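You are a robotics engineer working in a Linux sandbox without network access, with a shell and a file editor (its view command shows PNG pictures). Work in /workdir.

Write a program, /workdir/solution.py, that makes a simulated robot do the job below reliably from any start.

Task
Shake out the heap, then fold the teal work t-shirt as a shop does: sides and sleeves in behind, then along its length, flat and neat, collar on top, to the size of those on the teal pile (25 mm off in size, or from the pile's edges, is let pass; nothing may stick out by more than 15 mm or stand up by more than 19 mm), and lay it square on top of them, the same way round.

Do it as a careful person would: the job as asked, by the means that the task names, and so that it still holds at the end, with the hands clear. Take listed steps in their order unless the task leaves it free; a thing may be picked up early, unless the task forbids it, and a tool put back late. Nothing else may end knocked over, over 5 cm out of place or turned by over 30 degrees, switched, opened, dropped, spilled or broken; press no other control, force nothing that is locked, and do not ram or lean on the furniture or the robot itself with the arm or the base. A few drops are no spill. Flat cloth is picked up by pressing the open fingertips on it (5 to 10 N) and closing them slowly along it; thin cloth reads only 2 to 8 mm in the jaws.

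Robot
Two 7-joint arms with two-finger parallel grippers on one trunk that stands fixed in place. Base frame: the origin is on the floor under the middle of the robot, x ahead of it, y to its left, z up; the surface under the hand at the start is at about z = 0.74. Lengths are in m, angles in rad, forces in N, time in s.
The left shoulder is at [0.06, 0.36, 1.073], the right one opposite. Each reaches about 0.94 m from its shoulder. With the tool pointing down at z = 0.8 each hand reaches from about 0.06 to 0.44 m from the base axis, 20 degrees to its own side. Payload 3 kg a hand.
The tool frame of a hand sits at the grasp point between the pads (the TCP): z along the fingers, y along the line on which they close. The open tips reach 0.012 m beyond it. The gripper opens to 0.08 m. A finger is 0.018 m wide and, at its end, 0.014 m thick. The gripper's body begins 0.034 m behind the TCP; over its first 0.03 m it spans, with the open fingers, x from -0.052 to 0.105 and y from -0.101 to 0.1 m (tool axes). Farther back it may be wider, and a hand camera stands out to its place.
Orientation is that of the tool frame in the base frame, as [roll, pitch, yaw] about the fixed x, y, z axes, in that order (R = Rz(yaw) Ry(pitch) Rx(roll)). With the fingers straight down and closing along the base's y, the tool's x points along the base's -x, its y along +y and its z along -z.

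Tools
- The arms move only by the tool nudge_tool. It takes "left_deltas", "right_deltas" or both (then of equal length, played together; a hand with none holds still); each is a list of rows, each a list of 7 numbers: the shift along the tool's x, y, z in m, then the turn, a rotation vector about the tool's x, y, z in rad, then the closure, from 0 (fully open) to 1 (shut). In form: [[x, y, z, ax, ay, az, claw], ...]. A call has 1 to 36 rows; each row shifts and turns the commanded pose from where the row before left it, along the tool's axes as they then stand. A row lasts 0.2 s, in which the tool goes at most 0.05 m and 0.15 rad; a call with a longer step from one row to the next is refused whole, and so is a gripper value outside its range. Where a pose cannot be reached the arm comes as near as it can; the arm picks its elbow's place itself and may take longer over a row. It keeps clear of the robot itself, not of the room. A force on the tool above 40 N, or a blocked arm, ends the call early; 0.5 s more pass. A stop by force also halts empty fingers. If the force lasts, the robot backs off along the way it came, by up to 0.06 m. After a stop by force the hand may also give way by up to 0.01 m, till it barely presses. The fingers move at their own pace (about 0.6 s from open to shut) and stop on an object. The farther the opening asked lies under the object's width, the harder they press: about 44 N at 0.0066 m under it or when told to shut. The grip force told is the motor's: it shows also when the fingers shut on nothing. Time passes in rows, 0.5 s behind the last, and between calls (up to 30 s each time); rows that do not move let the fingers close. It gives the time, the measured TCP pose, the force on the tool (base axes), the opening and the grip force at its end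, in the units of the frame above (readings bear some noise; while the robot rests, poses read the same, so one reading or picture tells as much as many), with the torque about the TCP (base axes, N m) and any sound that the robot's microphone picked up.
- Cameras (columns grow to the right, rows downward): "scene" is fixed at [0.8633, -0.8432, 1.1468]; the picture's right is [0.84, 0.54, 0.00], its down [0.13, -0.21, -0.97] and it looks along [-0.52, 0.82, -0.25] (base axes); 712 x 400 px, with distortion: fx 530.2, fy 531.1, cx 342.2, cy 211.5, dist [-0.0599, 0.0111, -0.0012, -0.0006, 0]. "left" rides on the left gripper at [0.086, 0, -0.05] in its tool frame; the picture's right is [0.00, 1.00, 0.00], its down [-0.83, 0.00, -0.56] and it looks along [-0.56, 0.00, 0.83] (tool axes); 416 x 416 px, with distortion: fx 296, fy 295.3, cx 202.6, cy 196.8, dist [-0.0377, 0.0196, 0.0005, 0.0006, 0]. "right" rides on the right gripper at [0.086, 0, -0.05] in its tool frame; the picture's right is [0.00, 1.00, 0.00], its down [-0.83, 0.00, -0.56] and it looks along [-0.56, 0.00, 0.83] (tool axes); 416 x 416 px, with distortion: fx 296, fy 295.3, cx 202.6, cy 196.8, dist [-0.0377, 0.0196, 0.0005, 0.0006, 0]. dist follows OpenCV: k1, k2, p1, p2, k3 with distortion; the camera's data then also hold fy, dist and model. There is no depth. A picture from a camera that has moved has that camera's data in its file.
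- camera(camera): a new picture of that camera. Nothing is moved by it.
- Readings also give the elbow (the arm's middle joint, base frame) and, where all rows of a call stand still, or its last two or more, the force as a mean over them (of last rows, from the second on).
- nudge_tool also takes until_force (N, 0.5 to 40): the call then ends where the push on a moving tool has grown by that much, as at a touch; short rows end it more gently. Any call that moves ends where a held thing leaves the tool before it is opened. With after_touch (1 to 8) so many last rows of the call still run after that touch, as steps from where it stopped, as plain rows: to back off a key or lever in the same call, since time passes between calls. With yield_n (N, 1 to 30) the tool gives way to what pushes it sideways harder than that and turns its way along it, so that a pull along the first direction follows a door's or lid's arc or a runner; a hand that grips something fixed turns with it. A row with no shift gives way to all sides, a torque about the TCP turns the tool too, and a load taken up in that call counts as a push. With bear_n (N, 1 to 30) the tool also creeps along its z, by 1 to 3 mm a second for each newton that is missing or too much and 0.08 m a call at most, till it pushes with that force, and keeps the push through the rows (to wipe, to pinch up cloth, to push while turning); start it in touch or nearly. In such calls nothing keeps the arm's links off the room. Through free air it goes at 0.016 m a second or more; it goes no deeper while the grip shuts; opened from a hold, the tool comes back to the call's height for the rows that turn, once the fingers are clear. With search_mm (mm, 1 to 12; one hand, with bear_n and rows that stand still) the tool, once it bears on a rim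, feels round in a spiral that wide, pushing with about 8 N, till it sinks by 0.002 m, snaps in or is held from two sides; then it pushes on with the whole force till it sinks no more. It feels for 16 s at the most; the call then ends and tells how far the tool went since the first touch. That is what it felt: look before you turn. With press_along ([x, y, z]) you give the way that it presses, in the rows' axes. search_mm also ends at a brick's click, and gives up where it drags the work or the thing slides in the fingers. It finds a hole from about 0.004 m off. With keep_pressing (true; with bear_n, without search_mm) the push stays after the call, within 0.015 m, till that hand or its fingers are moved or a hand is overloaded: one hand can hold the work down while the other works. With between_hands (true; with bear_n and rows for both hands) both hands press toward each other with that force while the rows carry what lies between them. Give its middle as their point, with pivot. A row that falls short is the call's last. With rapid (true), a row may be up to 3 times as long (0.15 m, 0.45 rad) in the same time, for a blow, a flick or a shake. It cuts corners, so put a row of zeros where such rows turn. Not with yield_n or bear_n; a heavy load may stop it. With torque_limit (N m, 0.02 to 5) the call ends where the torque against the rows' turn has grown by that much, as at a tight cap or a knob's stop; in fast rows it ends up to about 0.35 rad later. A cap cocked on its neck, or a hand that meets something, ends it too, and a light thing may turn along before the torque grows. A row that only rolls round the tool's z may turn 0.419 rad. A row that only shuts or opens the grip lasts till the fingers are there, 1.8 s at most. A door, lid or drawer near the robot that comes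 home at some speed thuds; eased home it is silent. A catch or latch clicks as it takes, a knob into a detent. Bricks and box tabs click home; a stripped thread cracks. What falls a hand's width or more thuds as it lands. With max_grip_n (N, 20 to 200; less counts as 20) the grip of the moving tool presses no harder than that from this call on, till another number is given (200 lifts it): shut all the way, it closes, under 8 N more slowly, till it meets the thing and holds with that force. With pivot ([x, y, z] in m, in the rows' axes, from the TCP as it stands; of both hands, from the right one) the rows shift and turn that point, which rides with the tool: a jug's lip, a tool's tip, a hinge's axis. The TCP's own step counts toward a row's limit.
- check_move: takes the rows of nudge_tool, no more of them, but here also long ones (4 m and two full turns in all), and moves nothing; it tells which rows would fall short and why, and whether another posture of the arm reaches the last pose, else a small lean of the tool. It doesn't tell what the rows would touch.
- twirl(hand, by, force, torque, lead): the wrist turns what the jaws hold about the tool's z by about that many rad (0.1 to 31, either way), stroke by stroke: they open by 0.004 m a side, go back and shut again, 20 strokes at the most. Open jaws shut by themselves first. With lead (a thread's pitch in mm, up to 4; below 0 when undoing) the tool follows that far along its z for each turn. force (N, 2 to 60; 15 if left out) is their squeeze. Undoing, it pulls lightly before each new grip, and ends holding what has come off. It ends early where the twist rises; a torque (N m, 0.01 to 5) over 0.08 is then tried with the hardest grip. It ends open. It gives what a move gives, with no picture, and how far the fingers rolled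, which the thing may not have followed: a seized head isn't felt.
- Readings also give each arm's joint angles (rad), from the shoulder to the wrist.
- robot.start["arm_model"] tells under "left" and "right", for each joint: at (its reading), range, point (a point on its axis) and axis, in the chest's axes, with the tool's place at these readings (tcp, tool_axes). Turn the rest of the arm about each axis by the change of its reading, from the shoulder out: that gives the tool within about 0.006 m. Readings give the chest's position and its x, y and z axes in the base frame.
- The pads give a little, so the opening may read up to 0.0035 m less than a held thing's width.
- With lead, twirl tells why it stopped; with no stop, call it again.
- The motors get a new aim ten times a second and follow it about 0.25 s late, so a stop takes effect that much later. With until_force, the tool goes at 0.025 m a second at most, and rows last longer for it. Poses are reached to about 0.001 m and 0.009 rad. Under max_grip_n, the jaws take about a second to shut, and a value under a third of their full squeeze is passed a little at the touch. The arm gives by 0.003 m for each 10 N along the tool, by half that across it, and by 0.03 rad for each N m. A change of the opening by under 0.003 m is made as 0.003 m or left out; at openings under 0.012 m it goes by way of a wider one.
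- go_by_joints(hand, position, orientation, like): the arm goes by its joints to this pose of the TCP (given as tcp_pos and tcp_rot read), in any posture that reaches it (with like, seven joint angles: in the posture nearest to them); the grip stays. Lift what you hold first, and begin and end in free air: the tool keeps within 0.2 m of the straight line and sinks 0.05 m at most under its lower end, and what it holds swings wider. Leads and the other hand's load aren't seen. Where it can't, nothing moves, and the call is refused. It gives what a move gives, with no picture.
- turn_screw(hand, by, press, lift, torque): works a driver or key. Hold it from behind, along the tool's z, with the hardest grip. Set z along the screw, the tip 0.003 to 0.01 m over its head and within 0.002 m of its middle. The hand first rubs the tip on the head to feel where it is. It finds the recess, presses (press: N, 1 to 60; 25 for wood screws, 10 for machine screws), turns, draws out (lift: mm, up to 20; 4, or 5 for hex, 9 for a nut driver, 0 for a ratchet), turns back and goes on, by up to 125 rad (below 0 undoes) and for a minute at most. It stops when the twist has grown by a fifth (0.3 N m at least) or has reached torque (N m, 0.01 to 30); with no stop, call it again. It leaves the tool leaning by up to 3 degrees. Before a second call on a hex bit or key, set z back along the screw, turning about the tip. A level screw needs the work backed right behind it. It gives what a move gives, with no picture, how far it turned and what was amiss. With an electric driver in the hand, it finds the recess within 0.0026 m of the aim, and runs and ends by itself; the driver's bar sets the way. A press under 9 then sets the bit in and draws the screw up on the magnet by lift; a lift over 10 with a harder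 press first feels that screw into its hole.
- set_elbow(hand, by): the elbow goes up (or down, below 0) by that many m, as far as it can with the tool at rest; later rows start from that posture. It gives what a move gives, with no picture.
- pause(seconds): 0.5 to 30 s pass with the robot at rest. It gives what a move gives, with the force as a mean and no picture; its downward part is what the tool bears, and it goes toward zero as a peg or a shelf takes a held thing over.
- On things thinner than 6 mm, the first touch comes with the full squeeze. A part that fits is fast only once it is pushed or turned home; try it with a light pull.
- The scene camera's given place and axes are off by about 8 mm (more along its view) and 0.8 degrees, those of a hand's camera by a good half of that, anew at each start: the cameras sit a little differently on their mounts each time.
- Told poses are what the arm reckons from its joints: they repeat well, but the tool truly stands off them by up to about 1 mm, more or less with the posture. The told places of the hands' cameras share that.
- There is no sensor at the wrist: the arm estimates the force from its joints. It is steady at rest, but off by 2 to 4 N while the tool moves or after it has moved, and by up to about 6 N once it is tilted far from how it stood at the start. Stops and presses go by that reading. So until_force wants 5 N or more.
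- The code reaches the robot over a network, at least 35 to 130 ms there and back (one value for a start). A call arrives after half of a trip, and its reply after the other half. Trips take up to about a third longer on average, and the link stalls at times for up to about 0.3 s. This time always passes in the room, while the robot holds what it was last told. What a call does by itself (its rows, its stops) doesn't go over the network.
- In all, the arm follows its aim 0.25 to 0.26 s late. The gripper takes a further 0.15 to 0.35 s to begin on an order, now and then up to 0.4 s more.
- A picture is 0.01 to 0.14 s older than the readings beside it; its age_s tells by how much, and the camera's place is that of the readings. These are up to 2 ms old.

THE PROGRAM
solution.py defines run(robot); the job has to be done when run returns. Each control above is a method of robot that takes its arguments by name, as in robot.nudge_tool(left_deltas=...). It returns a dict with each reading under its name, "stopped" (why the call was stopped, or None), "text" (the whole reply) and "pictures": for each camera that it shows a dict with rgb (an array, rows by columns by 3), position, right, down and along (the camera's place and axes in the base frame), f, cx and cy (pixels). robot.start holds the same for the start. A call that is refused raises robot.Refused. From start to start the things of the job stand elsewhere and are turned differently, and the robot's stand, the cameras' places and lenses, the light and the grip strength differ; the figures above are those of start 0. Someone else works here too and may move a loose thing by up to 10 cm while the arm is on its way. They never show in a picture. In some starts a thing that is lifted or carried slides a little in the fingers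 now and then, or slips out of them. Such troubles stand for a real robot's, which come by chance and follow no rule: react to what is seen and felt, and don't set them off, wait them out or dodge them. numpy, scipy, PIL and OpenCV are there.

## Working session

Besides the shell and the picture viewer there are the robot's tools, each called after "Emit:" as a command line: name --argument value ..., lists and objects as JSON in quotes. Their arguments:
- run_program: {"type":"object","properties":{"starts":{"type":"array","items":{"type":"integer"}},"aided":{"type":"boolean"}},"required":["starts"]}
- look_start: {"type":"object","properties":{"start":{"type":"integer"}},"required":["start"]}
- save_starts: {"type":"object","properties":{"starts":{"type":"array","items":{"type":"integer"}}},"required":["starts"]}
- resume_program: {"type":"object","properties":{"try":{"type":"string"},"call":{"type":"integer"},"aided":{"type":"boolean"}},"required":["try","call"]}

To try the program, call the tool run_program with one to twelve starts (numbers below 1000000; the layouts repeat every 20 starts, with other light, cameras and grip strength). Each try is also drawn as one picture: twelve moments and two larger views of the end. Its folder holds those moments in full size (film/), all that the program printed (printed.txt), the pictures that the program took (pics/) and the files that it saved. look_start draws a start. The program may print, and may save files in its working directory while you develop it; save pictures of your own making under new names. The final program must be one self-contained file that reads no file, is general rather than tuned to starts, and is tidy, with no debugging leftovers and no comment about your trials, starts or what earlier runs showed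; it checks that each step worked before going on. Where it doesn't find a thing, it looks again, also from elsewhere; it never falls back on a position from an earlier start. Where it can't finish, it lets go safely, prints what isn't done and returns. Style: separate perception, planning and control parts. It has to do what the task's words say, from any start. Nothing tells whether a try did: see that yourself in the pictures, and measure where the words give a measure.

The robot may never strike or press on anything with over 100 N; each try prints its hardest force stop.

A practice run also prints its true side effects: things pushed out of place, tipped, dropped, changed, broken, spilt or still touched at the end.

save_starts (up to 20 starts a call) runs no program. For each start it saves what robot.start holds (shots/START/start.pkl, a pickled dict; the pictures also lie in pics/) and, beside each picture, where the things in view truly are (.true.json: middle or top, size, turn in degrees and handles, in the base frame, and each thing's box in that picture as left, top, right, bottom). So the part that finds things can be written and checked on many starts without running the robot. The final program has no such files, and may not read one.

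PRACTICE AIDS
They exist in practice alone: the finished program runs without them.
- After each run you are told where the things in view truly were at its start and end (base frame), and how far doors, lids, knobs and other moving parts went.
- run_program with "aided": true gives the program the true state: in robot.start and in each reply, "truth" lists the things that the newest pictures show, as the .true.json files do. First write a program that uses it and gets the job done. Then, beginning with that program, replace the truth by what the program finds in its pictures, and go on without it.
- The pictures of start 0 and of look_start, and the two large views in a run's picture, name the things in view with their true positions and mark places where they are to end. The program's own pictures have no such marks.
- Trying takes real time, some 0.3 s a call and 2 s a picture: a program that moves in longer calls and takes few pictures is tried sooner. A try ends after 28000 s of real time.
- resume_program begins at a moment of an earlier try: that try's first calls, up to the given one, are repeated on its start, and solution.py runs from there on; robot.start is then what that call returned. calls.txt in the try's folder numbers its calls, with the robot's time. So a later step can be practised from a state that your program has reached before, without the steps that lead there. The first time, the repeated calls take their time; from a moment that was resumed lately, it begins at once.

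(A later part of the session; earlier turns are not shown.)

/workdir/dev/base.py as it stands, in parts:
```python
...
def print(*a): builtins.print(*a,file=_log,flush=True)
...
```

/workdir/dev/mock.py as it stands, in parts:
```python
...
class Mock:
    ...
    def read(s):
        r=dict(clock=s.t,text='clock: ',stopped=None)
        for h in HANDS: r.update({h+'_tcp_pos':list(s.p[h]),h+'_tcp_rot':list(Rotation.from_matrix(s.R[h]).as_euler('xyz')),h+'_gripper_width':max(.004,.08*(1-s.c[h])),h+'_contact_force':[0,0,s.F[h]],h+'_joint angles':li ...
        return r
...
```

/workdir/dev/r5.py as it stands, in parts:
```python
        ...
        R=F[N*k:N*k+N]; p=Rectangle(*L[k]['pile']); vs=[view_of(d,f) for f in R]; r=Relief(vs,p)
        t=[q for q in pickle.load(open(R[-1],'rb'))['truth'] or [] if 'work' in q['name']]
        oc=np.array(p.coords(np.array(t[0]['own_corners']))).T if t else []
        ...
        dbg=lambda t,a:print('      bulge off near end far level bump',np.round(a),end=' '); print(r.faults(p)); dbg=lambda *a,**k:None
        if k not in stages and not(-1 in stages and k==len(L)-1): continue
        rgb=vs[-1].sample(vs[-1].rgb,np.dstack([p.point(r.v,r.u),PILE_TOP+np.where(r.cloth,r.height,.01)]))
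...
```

Emit:
run_program --starts '[82,85,87,89,90,91,93,94,95,97,98,99]' --aided true

```text
start 82: the program ran to its end; ended at 437 s after 200 calls; force stops 0; side effects: none; picture: runs/038_start82/film.png
truly, at the start (base frame, m): teal work t-shirt middle [0.519, -0.235, 0.781], its own corners (two of the hem, then the upper outer ends) [[0.424, -0.248, 0.749], [0.527, -0.213, 0.741], [0.433, -0.342, 0.748], [0.444, -0.171, 0.741]], the middle of its top edge [0.625, -0.27, 0.744], 12% lying open; folded teal t-shirt middle [0.513, -0.743, 0.778], turned -95.0 degrees; folded teal t-shirt middle [0.517, -0.758, 0.758], turned -98.0 degrees; laundry board middle [0.512, -0.749, 0.744], turned -96.0 degrees
truly, at the end (base frame, m): teal work t-shirt middle [0.547, 0.038, 0.778], its own corners (two of the hem, then the upper outer ends) [[0.44, 0.059, 0.741], [0.58, -0.023, 0.741], [0.631, 0.042, 0.741], [0.498, 0.063, 0.743]], the middle of its top edge [0.6, 0.08, 0.771], 13% lying open; folded teal t-shirt middle [0.514, -0.727, 0.778], turned -96.0 degrees

start 85: the program ran to its end; ended at 395 s after 164 calls; force stops 0; side effects: none; picture: runs/038_start85/film.png
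truly, at the start (base frame, m): teal work t-shirt middle [0.531, -0.265, 0.781], its own corners (two of the hem, then the upper outer ends) [[0.626, -0.252, 0.749], [0.523, -0.287, 0.741], [0.617, -0.158, 0.748], [0.606, -0.329, 0.741]], the middle of its top edge [0.425, -0.231, 0.744], 12% lying open; folded teal t-shirt middle [0.504, -0.653, 0.778], turned -76.0 degrees; folded teal t-shirt middle [0.508, -0.656, 0.758], turned -79.0 degrees; laundry board middle [0.505, -0.659, 0.744], turned -78.0 degrees
truly, at the end (base frame, m): teal work t-shirt middle [0.496, -0.65, 0.799], its own corners (two of the hem, then the upper outer ends) [[0.604, -0.529, 0.795], [0.638, -0.696, 0.797], [0.608, -0.672, 0.794], [0.571, -0.569, 0.793]], the middle of its top edge [0.679, -0.617, 0.79], 30% lying open
The shirt lies folded on the pile.

start 87: the program ran to its end; ended at 408 s after 183 calls; force stops 0; side effects: none; picture: runs/038_start87/film.png
truly, at the start (base frame, m): teal work t-shirt middle [0.531, -0.265, 0.781], its own corners (two of the hem, then the upper outer ends) [[0.626, -0.252, 0.749], [0.523, -0.287, 0.741], [0.617, -0.158, 0.748], [0.606, -0.329, 0.741]], the middle of its top edge [0.425, -0.231, 0.744], 12% lying open; folded teal t-shirt middle [0.475, -0.669, 0.778], turned -88.0 degrees; folded teal t-shirt middle [0.481, -0.676, 0.758], turned -91.0 degrees; laundry board middle [0.475, -0.675, 0.744], turned -90.0 degrees
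truly, at the end (base frame, m): teal work t-shirt middle [0.463, -0.658, 0.8], its own corners (two of the hem, then the upper outer ends) [[0.599, -0.59, 0.793], [0.592, -0.767, 0.798], [0.559, -0.712, 0.794], [0.558, -0.606, 0.797]], the middle of its top edge [0.649, -0.676, 0.79], 30% lying open
The shirt lies folded on the pile.

start 89: the program ran to its end; ended at 458 s after 208 calls; force stops 0; side effects: none; picture: runs/038_start89/film.png
truly, at the start (base frame, m): teal work t-shirt middle [0.531, -0.265, 0.781], its own corners (two of the hem, then the upper outer ends) [[0.626, -0.252, 0.749], [0.523, -0.287, 0.741], [0.617, -0.158, 0.748], [0.606, -0.329, 0.741]], the middle of its top edge [0.425, -0.231, 0.744], 12% lying open; folded teal t-shirt middle [0.506, -0.747, 0.778], turned -85.0 degrees; folded teal t-shirt middle [0.511, -0.749, 0.758], turned -87.0 degrees; laundry board middle [0.506, -0.753, 0.744], turned -86.0 degrees
truly, at the end (base frame, m): teal work t-shirt middle [0.545, 0.034, 0.778], its own corners (two of the hem, then the upper outer ends) [[0.476, -0.015, 0.741], [0.577, -0.033, 0.741], [0.608, 0.052, 0.741], [0.558, 0.071, 0.743]], the middle of its top edge [0.601, 0.096, 0.751], 13% lying open; folded teal t-shirt middle [0.508, -0.734, 0.778], turned -84.0 degrees
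Setback: the left hand did not get to its place
Setback: the right hand does not find the table
Setback: the right hand does not find the table

start 90: the program ran to its end; ended at 384 s after 172 calls; force stops 1, the hardest at 40 N; side effects: none; picture: runs/038_start90/film.png
truly, at the start (base frame, m): teal work t-shirt middle [0.531, -0.265, 0.781], its own corners (two of the hem, then the upper outer ends) [[0.626, -0.252, 0.749], [0.523, -0.287, 0.741], [0.617, -0.158, 0.748], [0.606, -0.329, 0.741]], the middle of its top edge [0.425, -0.231, 0.744], 12% lying open; folded teal t-shirt middle [0.477, -0.681, 0.778], turned -89.0 degrees; folded teal t-shirt middle [0.483, -0.688, 0.758], turned -91.0 degrees; laundry board middle [0.477, -0.686, 0.744], turned -90.0 degrees
truly, at the end (base frame, m): teal work t-shirt middle [0.46, -0.668, 0.799], its own corners (two of the hem, then the upper outer ends) [[0.607, -0.585, 0.793], [0.59, -0.762, 0.796], [0.555, -0.742, 0.804], [0.542, -0.632, 0.804]], the middle of its top edge [0.642, -0.666, 0.79], 30% lying open
The shirt lies folded on the pile.

start 91: the program ran to its end; ended at 391 s after 168 calls; force stops 0; side effects: none; picture: runs/038_start91/film.png
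truly, at the start (base frame, m): teal work t-shirt middle [0.519, -0.235, 0.781], its own corners (two of the hem, then the upper outer ends) [[0.424, -0.248, 0.749], [0.527, -0.213, 0.741], [0.433, -0.342, 0.748], [0.444, -0.171, 0.741]], the middle of its top edge [0.625, -0.269, 0.744], 12% lying open; folded teal t-shirt middle [0.489, -0.74, 0.778], turned -83.0 degrees; folded teal t-shirt middle [0.494, -0.74, 0.758], turned -86.0 degrees
truly, at the end (base frame, m): teal work t-shirt middle [0.477, -0.722, 0.799], its own corners (two of the hem, then the upper outer ends) [[0.593, -0.606, 0.793], [0.625, -0.786, 0.793], [0.592, -0.804, 0.799], [0.565, -0.693, 0.798]], the middle of its top edge [0.66, -0.691, 0.79], 30% lying open
The shirt lies folded on the pile.

start 93: the program ran to its end; ended at 399 s after 174 calls; force stops 0; side effects: none; picture: runs/038_start93/film.png
truly, at the start (base frame, m): teal work t-shirt middle [0.531, -0.265, 0.781], its own corners (two of the hem, then the upper outer ends) [[0.626, -0.252, 0.749], [0.523, -0.287, 0.741], [0.617, -0.158, 0.748], [0.606, -0.329, 0.741]], the middle of its top edge [0.425, -0.231, 0.744], 12% lying open; folded teal t-shirt middle [0.528, -0.678, 0.778], turned -92.0 degrees
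truly, at the end (base frame, m): teal work t-shirt middle [0.536, 0.032, 0.781], its own corners (two of the hem, then the upper outer ends) [[0.486, -0.025, 0.741], [0.572, -0.035, 0.741], [0.652, -0.015, 0.741], [0.442, 0.037, 0.741]], the middle of its top edge [0.597, 0.072, 0.769], 13% lying open; folded teal t-shirt middle [0.531, -0.667, 0.778], turned -92.0 degrees
Setback: the left hand did not get to its place

start 94: the program ran to its end; ended at 420 s after 194 calls; force stops 0; side effects: none; picture: runs/038_start94/film.png
truly, at the start (base frame, m): teal work t-shirt middle [0.519, -0.235, 0.781], its own corners (two of the hem, then the upper outer ends) [[0.424, -0.248, 0.749], [0.527, -0.213, 0.741], [0.433, -0.342, 0.748], [0.444, -0.171, 0.741]], the middle of its top edge [0.625, -0.269, 0.744], 12% lying open; folded teal t-shirt middle [0.513, -0.711, 0.778], turned -107.0 degrees; folded teal t-shirt middle [0.513, -0.712, 0.758], turned -109.0 degrees; laundry board middle [0.511, -0.717, 0.744], turned -108.0 degrees
truly, at the end (base frame, m): teal work t-shirt middle [0.546, 0.05, 0.778], its own corners (two of the hem, then the upper outer ends) [[0.454, -0.003, 0.741], [0.587, -0.026, 0.742], [0.643, 0.065, 0.741], [0.493, 0.078, 0.745]], the middle of its top edge [0.582, 0.148, 0.769], 12% lying open; folded teal t-shirt middle [0.519, -0.697, 0.778], turned -106.0 degrees

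start 95: the program ran to its end; ended at 506 s after 228 calls; force stops 0; side effects: none; picture: runs/038_start95/film.png
truly, at the start (base frame, m): teal work t-shirt middle [0.519, -0.235, 0.781], its own corners (two of the hem, then the upper outer ends) [[0.424, -0.248, 0.749], [0.527, -0.213, 0.741], [0.433, -0.342, 0.748], [0.444, -0.171, 0.741]], the middle of its top edge [0.625, -0.27, 0.744], 12% lying open
truly, at the end (base frame, m): teal work t-shirt middle [0.461, -0.701, 0.8], its own corners (two of the hem, then the upper outer ends) [[0.617, -0.614, 0.794], [0.587, -0.79, 0.796], [0.56, -0.813, 0.799], [0.536, -0.669, 0.802]], the middle of its top edge [0.638, -0.688, 0.79], 30% lying open
Setback: the right hand does not find the table
Setback: the right hand does not find the table
The shirt lies folded on the pile.

start 97: the program ran to its end; ended at 405 s after 172 calls; force stops 0; side effects: none; picture: runs/038_start97/film.png
truly, at the start (base frame, m): teal work t-shirt middle [0.531, -0.265, 0.781], its own corners (two of the hem, then the upper outer ends) [[0.626, -0.253, 0.749], [0.523, -0.287, 0.741], [0.617, -0.158, 0.748], [0.606, -0.33, 0.741]], the middle of its top edge [0.425, -0.231, 0.744], 12% lying open; folded teal t-shirt middle [0.508, -0.745, 0.778], turned -80.0 degrees; folded teal t-shirt middle [0.513, -0.744, 0.758], turned -83.0 degrees; laundry board middle [0.509, -0.751, 0.744], turned -81.0 degrees
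truly, at the end (base frame, m): teal work t-shirt middle [0.491, -0.734, 0.799], its own corners (two of the hem, then the upper outer ends) [[0.594, -0.591, 0.8], [0.632, -0.822, 0.795], [0.607, -0.775, 0.794], [0.554, -0.709, 0.793]], the middle of its top edge [0.678, -0.709, 0.79], 31% lying open
The shirt lies folded on the pile.

start 98: the program ran to its end; ended at 456 s after 205 calls; force stops 0; side effects: none; picture: runs/038_start98/film.png
truly, at the start (base frame, m): teal work t-shirt middle [0.531, -0.265, 0.781], its own corners (two of the hem, then the upper outer ends) [[0.626, -0.252, 0.749], [0.523, -0.287, 0.741], [0.617, -0.158, 0.748], [0.606, -0.329, 0.741]], the middle of its top edge [0.425, -0.231, 0.744], 12% lying open; folded teal t-shirt middle [0.469, -0.703, 0.778], turned -87.0 degrees; folded teal t-shirt middle [0.474, -0.708, 0.758], turned -90.0 degrees; laundry board middle [0.47, -0.708, 0.744], turned -89.0 degrees
truly, at the end (base frame, m): teal work t-shirt middle [0.454, -0.674, 0.799], its own corners (two of the hem, then the upper outer ends) [[0.588, -0.568, 0.799], [0.586, -0.779, 0.803], [0.555, -0.741, 0.793], [0.523, -0.626, 0.8]], the middle of its top edge [0.631, -0.671, 0.79], 29% lying open
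Setback: the right hand does not find the table
Setback: the right hand does not find the table
The shirt lies folded on the pile.

start 99: the program ran to its end; ended at 414 s after 195 calls; force stops 1, the hardest at 40 N; side effects: none; picture: runs/038_start99/film.png
truly, at the start (base frame, m): teal work t-shirt middle [0.531, -0.265, 0.781], its own corners (two of the hem, then the upper outer ends) [[0.626, -0.252, 0.749], [0.523, -0.287, 0.741], [0.617, -0.158, 0.748], [0.606, -0.329, 0.741]], the middle of its top edge [0.425, -0.231, 0.744], 12% lying open; folded teal t-shirt middle [0.493, -0.711, 0.778], turned -95.0 degrees; folded teal t-shirt middle [0.497, -0.726, 0.758], turned -97.0 degrees; laundry board middle [0.493, -0.717, 0.744], turned -96.0 degrees
truly, at the end (base frame, m): teal work t-shirt middle [0.483, -0.696, 0.799], its own corners (two of the hem, then the upper outer ends) [[0.626, -0.602, 0.794], [0.6, -0.829, 0.804], [0.565, -0.79, 0.8], [0.589, -0.669, 0.797]], the middle of its top edge [0.658, -0.721, 0.79], 30% lying open
Setback: the right hand does not find the table
The shirt lies folded on the pile.
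```

```bash
cd /workdir; K=grip,dump python3 dev/r5.py 38 -1 2>&1 | cut -c1-220; for d in runs/038_*; do echo $d; grep -h "TROUBLE\|FAULTS\|returned\|\* packet\|TEXT.*force" $d/log.txt | cut -c1-200; done
```

```text
82 {'dump': '0.100', 'grip': '0.060'}
   0 L [138, 138, 146, 148] R [141, 137, 151, 159] near -176 far 174 h [24. 37. 41.] top 40 [[144, 109], [126, -94], [72, -61], [81, 17]]
      bulge off near end far level bump [ 16.  19.  -0. -12.  -2.  24.  17.] ['something sticks out']
   1 L [140, 140, 148, 154] R [141, 139, 151, 157] near -178 far 174 h [23. 30. 31.] top 34 [[143, 109], [126, -94], [72, -61], [81, 17]]
      bulge off near end far level bump [ 16.  17.   2. -12.  -2.  23.   8.] ['something sticks out']
   2 L [140, 140, 148, 150] R [143, 139, 151, 159] near -178 far 174 h [24. 31. 32.] top 34 [[143, 109], [126, -94], [72, -61], [81, 17]]
      bulge off near end far level bump [ 16.  19.   2. -12.  -2.  24.   8.] ['something sticks out']
Traceback (most recent call last):
  File "/workdir/dev/r5.py", line 15, in <module>
    print('  ',k,'L',[int(1000*r.edge(l,1)) for l in lv],'R',[int(1000*r.edge(l,-1)) for l in lv],'near',round(-1000*r.end(-1)),'far',int(1000*r.v[r.cloth].max()),'h',np.round(1000*np.percentile(r.height[r.raised],[50,99
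                                                                                                                                                                                     ~~~~~~~~~~~~~^^^^^^^^^^^^^^^^^^^^^^^^^^
IndexError: index -1 is out of bounds for axis 0 with size 0
runs/038_start82
  * packet [ 0.568 -0.1  ] 6.815 0.360 0.291 {left: 0.085, right: -0.085}
  * FAULTS [something sticks out]
  * returned [ 1.672 10.841] 0.556
runs/038_start85
  * packet [ 0.579 -0.102] 5.883 0.366 0.286 {left: 0.083, right: -0.083}
  * FAULTS []
  * returned [0.301 3.983] 3.351
runs/038_start87
  * packet [ 0.583 -0.11 ] 8.556 0.365 0.277 {left: 0.078, right: -0.078}
  * FAULTS []
  * returned [-6.662  9.082] -2.384
runs/038_start89
  * packet [ 0.579 -0.124] 9.694 0.367 0.273 {left: 0.082, right: -0.077}
  * TROUBLE the left hand did not get to its place
  * FAULTS [the shirt does not lie folded on the pile]
  * TROUBLE the right hand does not find the table
  * TROUBLE the right hand does not find the table
  * returned [1.119 7.224] 0.879
runs/038_start90
  * packet [ 0.569 -0.12 ] 9.642 0.362 0.287 {left: 0.099, right: -0.099}
  * FAULTS []
  * returned [-11.456  16.637] 0.414
runs/038_start91
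  * packet [ 0.585 -0.117] 9.538 0.368 0.274 {left: 0.077, right: -0.077}
  * FAULTS []
  * returned [-7.191 19.933] 3.495
runs/038_start93
  * packet [ 0.575 -0.127] 11.104 0.364 0.281 {left: 0.085, right: -0.080}
  * TROUBLE the left hand did not get to its place
  * FAULTS [the shirt does not lie folded on the pile]
  * returned [4.688 9.962] -0.845
runs/038_start94
  * packet [ 0.576 -0.113] 8.558 0.361 0.284 {left: 0.097, right: -0.097}
  * FAULTS [something sticks out]
  * returned [ 5.247 13.773] -0.163
runs/038_start95
  * packet [ 0.569 -0.116] 8.885 0.367 0.290 {left: 0.100, right: -0.100}
  * FAULTS []
  * TROUBLE the right hand does not find the table
  * TROUBLE the right hand does not find the table
  * returned [-5.477 27.242] 0.182
runs/038_start97
  * packet [ 0.57  -0.114] 9.858 0.362 0.283 {left: 0.097, right: -0.097}
  * FAULTS []
  * returned [-8.748  8.342] 0.449
runs/038_start98
  * packet [ 0.568 -0.125] 11.005 0.360 0.291 {left: 0.085, right: -0.085}
  * FAULTS []
  * TROUBLE the right hand does not find the table
  * TROUBLE the right hand does not find the table
  * returned [-7.272 25.527] -0.894
runs/038_start99
  * packet [ 0.578 -0.11 ] 7.481 0.366 0.289 {left: 0.100, right: -0.100}
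  * FAULTS []
  * TROUBLE the right hand does not find the table
  * returned [-3.474 14.328] 0.197
```

```bash
cd /workdir; python3 - <<'E'
p='dev/r5.py'; s=open(p).read()
s=s.replace("        t=[q for q in pickle","        if r.area<0.03: print('   bare',r.area); continue\n        t=[q for q in pickle")
s=s.replace("if k not in stages and not(-1 in stages and k==len(L)-1): continue","if k not in stages and -1 not in stages: continue\n        if -1 in stages and lab and lab[-1].split('.')[0].split()[1]==sid(d): del ims[-2:],lab[-2:]")
open(p,'w').write(s)
E
K=grip,dump python3 dev/r5.py 38 -1 2>&1 | cut -c1-220
```

```text
82 {'dump': '0.100', 'grip': '0.060'}
   0 L [138, 138, 146, 148] R [141, 137, 151, 159] near -176 far 174 h [24. 37. 41.] top 40 [[144, 109], [126, -94], [72, -61], [81, 17]]
      bulge off near end far level bump [ 16.  19.  -0. -12.  -2.  24.  17.] ['something sticks out']
   1 L [140, 140, 148, 154] R [141, 139, 151, 157] near -178 far 174 h [23. 30. 31.] top 34 [[143, 109], [126, -94], [72, -61], [81, 17]]
      bulge off near end far level bump [ 16.  17.   2. -12.  -2.  23.   8.] ['something sticks out']
   2 L [140, 140, 148, 150] R [143, 139, 151, 159] near -178 far 174 h [24. 31. 32.] top 34 [[143, 109], [126, -94], [72, -61], [81, 17]]
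      bulge off near end far level bump [ 16.  19.   2. -12.  -2.  24.   8.] ['something sticks out']
   bare 0.0
85 {'dump': '0.100', 'grip': '0.060'}
   0 L [138, 138, 140, 142] R [139, 135, 143, 133] near -174 far 190 h [24. 37. 42.] top 43 [[126, 89], [117, -82], [95, -51], [84, 59]]
      bulge off near end far level bump [ 3.  2. -3. -3. 13. 24. 18.] []
   1 L [136, 138, 140, 142] R [139, 135, 143, 131] near -174 far 190 h [23. 32. 34.] top 36 [[127, 88], [117, -82], [95, -51], [84, 59]]
      bulge off near end far level bump [  3.   4.  -3. -11.  13.  23.  11.] []
87 {'dump': '0.040', 'grip': '0.060'}
   0 L [128, 130, 132, 132] R [135, 137, 149, 135] near -170 far 190 h [25. 43. 45.] top 46 [[128, 65], [124, -112], [90, -58], [88, 48]]
      bulge off near end far level bump [ 9.  8. -7. -7. 13. 25. 20.] ['something stands up']
   1 L [126, 130, 132, 132] R [135, 135, 153, 133] near -174 far 190 h [25. 36. 38.] top 38 [[130, 65], [123, -112], [90, -58], [89, 49]]
      bulge off near end far level bump [13. 10. -3. -7. 13. 25. 13.] []
   2 L [130, 130, 132, 134] R [135, 137, 149, 135] near -172 far 190 h [24. 36. 37.] top 38 [[130, 65], [123, -112], [90, -58], [89, 49]]
      bulge off near end far level bump [11. 10. -5. -9. 13. 24. 12.] []
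89 {'dump': '0.100', 'grip': '0.060'}
   0 L [120, 130, 138, 146] R [129, 127, 137, 119] near -176 far 186 h [27. 46. 53.] top 48 [[133, 108], [114, -102], [83, -75], [43, 8]]
      bulge off near end far level bump [  5.  10.  -1. -17.   9.  27.  27.] ['something stands up']
   1 L [120, 132, 138, 144] R [129, 125, 135, 119] near -174 far 186 h [28. 47. 52.] top 48 [[133, 108], [113, -102], [83, -75], [43, 8]]
      bulge off near end far level bump [  3.   9.  -3. -19.   9.  28.  24.] ['something stands up']
   2 L [120, 130, 138, 144] R [131, 127, 137, 119] near -176 far 186 h [27. 47. 53.] top 48 [[133, 108], [113, -102], [83, -75], [43, 8]]
      bulge off near end far level bump [  3.   9.  -1. -19.   9.  27.  26.] ['something stands up']
   bare 0.0
90 {'dump': '0.040', 'grip': '0.045'}
   0 L [130, 134, 132, 132] R [127, 135, 139, 141] near -176 far 184 h [26. 43. 44.] top 46 [[139, 79], [118, -98], [83, -77], [72, 33]]
      bulge off near end far level bump [  1.   6.   0. -14.   8.  26.  18.] []
   1 L [140, 136, 136, 134] R [129, 137, 139, 141] near -178 far 184 h [22. 32. 34.] top 36 [[138, 79], [118, -98], [83, -76], [73, 33]]
      bulge off near end far level bump [  3.   5.   2. -20.   8.  22.  11.] []
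91 {'dump': '0.040', 'grip': '0.060'}
   0 L [130, 134, 146, 150] R [125, 127, 121, 121] near -172 far 194 h [25. 41. 44.] top 48 [[121, 109], [135, -74], [101, -88], [84, 25]]
      bulge off near end far level bump [ 11.  14.  -5. -15.  17.  25.  19.] ['something stands up']
   1 L [136, 138, 148, 152] R [129, 129, 121, 121] near -176 far 196 h [24. 33. 33.] top 36 [[120, 109], [135, -74], [101, -88], [84, 25]]
      bulge off near end far level bump [ 12.  14.  -1. -21.  19.  24.   9.] []
93 {'dump': '0.040', 'grip': '0.060'}
   0 L [122, 140, 164, 164] R [135, 133, 139, 147] near -174 far 182 h [26. 41. 42.] top 43 [[124, 89], [113, -91], [86, -120], [148, 81]]
      bulge off near end far level bump [32. 26. -2. -6.  6. 26. 16.] ["its sides are off the pile's edges", 'something sticks out']
   bare 0.0
94 {'dump': '0.040', 'grip': '0.045'}
   0 L [126, 134, 142, 148] R [133, 127, 145, 141] near -174 far 188 h [26. 42. 49.] top 47 [[135, 157], [126, -106], [88, -91], [88, 64]]
      bulge off near end far level bump [13. 14. -2. -2. 12. 26. 23.] ['something stands up']
   1 L [134, 140, 148, 148] R [131, 127, 147, 143] near -174 far 188 h [26. 33. 35.] top 33 [[134, 159], [126, -106], [88, -91], [88, 64]]
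      bulge off near end far level bump [19. 10. -2. -2. 12. 26.  9.] ['something sticks out']
   2 L [132, 140, 146, 148] R [133, 127, 147, 143] near -174 far 188 h [25. 32. 34.] top 33 [[134, 159], [126, -106], [88, -91], [88, 64]]
      bulge off near end far level bump [17. 14. -2.  0. 12. 25.  9.] ['something sticks out']
   bare 0.0
95 {'dump': '0.100', 'grip': '0.045'}
   0 L [144, 142, 146, 150] R [129, 127, 145, 129] near -168 far 192 h [26. 41. 44.] top 45 [[150, 94], [127, -85], [102, -107], [73, 33]]
      bulge off near end far level bump [ 10.  10.  -8. -10.  16.  26.  17.] []
   1 L [142, 144, 148, 154] R [129, 127, 145, 129] near -170 far 192 h [25. 32. 34.] top 36 [[152, 93], [127, -84], [102, -107], [73, 35]]
      bulge off near end far level bump [12. 10. -6. -6. 16. 25.  9.] []
97 {'dump': '0.100', 'grip': '0.045'}
   0 L [134, 140, 148, 156] R [135, 135, 145, 129] near -176 far 190 h [24. 43. 49.] top 44 [[111, 128], [115, -104], [97, -56], [54, 18]]
      bulge off near end far level bump [12. 11. -1. -3. 13. 24. 25.] ['something stands up']
   1 L [138, 144, 152, 156] R [137, 139, 147, 133] near -178 far 190 h [23. 32. 33.] top 35 [[113, 129], [113, -106], [97, -56], [54, 18]]
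      bulge off near end far level bump [  8.  15.   1. -17.  13.  23.  10.] []
98 {'dump': '0.100', 'grip': '0.060'}
   0 L [142, 140, 138, 132] R [123, 127, 135, 133] near -170 far 180 h [25. 55. 57.] top 58 [[127, 113], [126, -98], [94, -59], [63, 58]]
      bulge off near end far level bump [  5.  12.  -5. -13.   5.  25.  32.] ['something stands up']
   1 L [144, 140, 138, 140] R [123, 127, 141, 139] near -170 far 180 h [24. 42. 44.] top 42 [[127, 115], [125, -96], [94, -57], [62, 57]]
      bulge off near end far level bump [ 4. 12. -5. -7.  5. 24. 20.] ['something stands up']
   2 L [144, 142, 140, 142] R [123, 127, 139, 139] near -170 far 180 h [25. 38. 41.] top 40 [[126, 115], [125, -96], [94, -57], [62, 57]]
      bulge off near end far level bump [ 4. 12. -5. -5.  5. 25. 16.] []
99 {'dump': '0.100', 'grip': '0.045'}
   0 L [130, 136, 142, 140] R [139, 137, 135, 143] near -172 far 186 h [24. 45. 50.] top 57 [[126, 113], [130, -117], [90, -84], [99, 40]]
      bulge off near end far level bump [ 8.  7. -5. -9.  9. 24. 25.] ['something stands up']
   1 L [132, 136, 144, 142] R [143, 137, 137, 145] near -172 far 186 h [24. 36. 38.] top 45 [[127, 111], [127, -119], [89, -84], [99, 40]]
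      bulge off near end far level bump [  4.   7.  -5. -11.   9.  24.  14.] []
   2 L [134, 140, 144, 146] R [143, 137, 139, 145] near -172 far 184 h [23. 34. 35.] top 39 [[128, 109], [127, -119], [89, -84], [99, 40]]
      bulge off near end far level bump [ 8.  9. -5. -5.  7. 23. 12.] []
```

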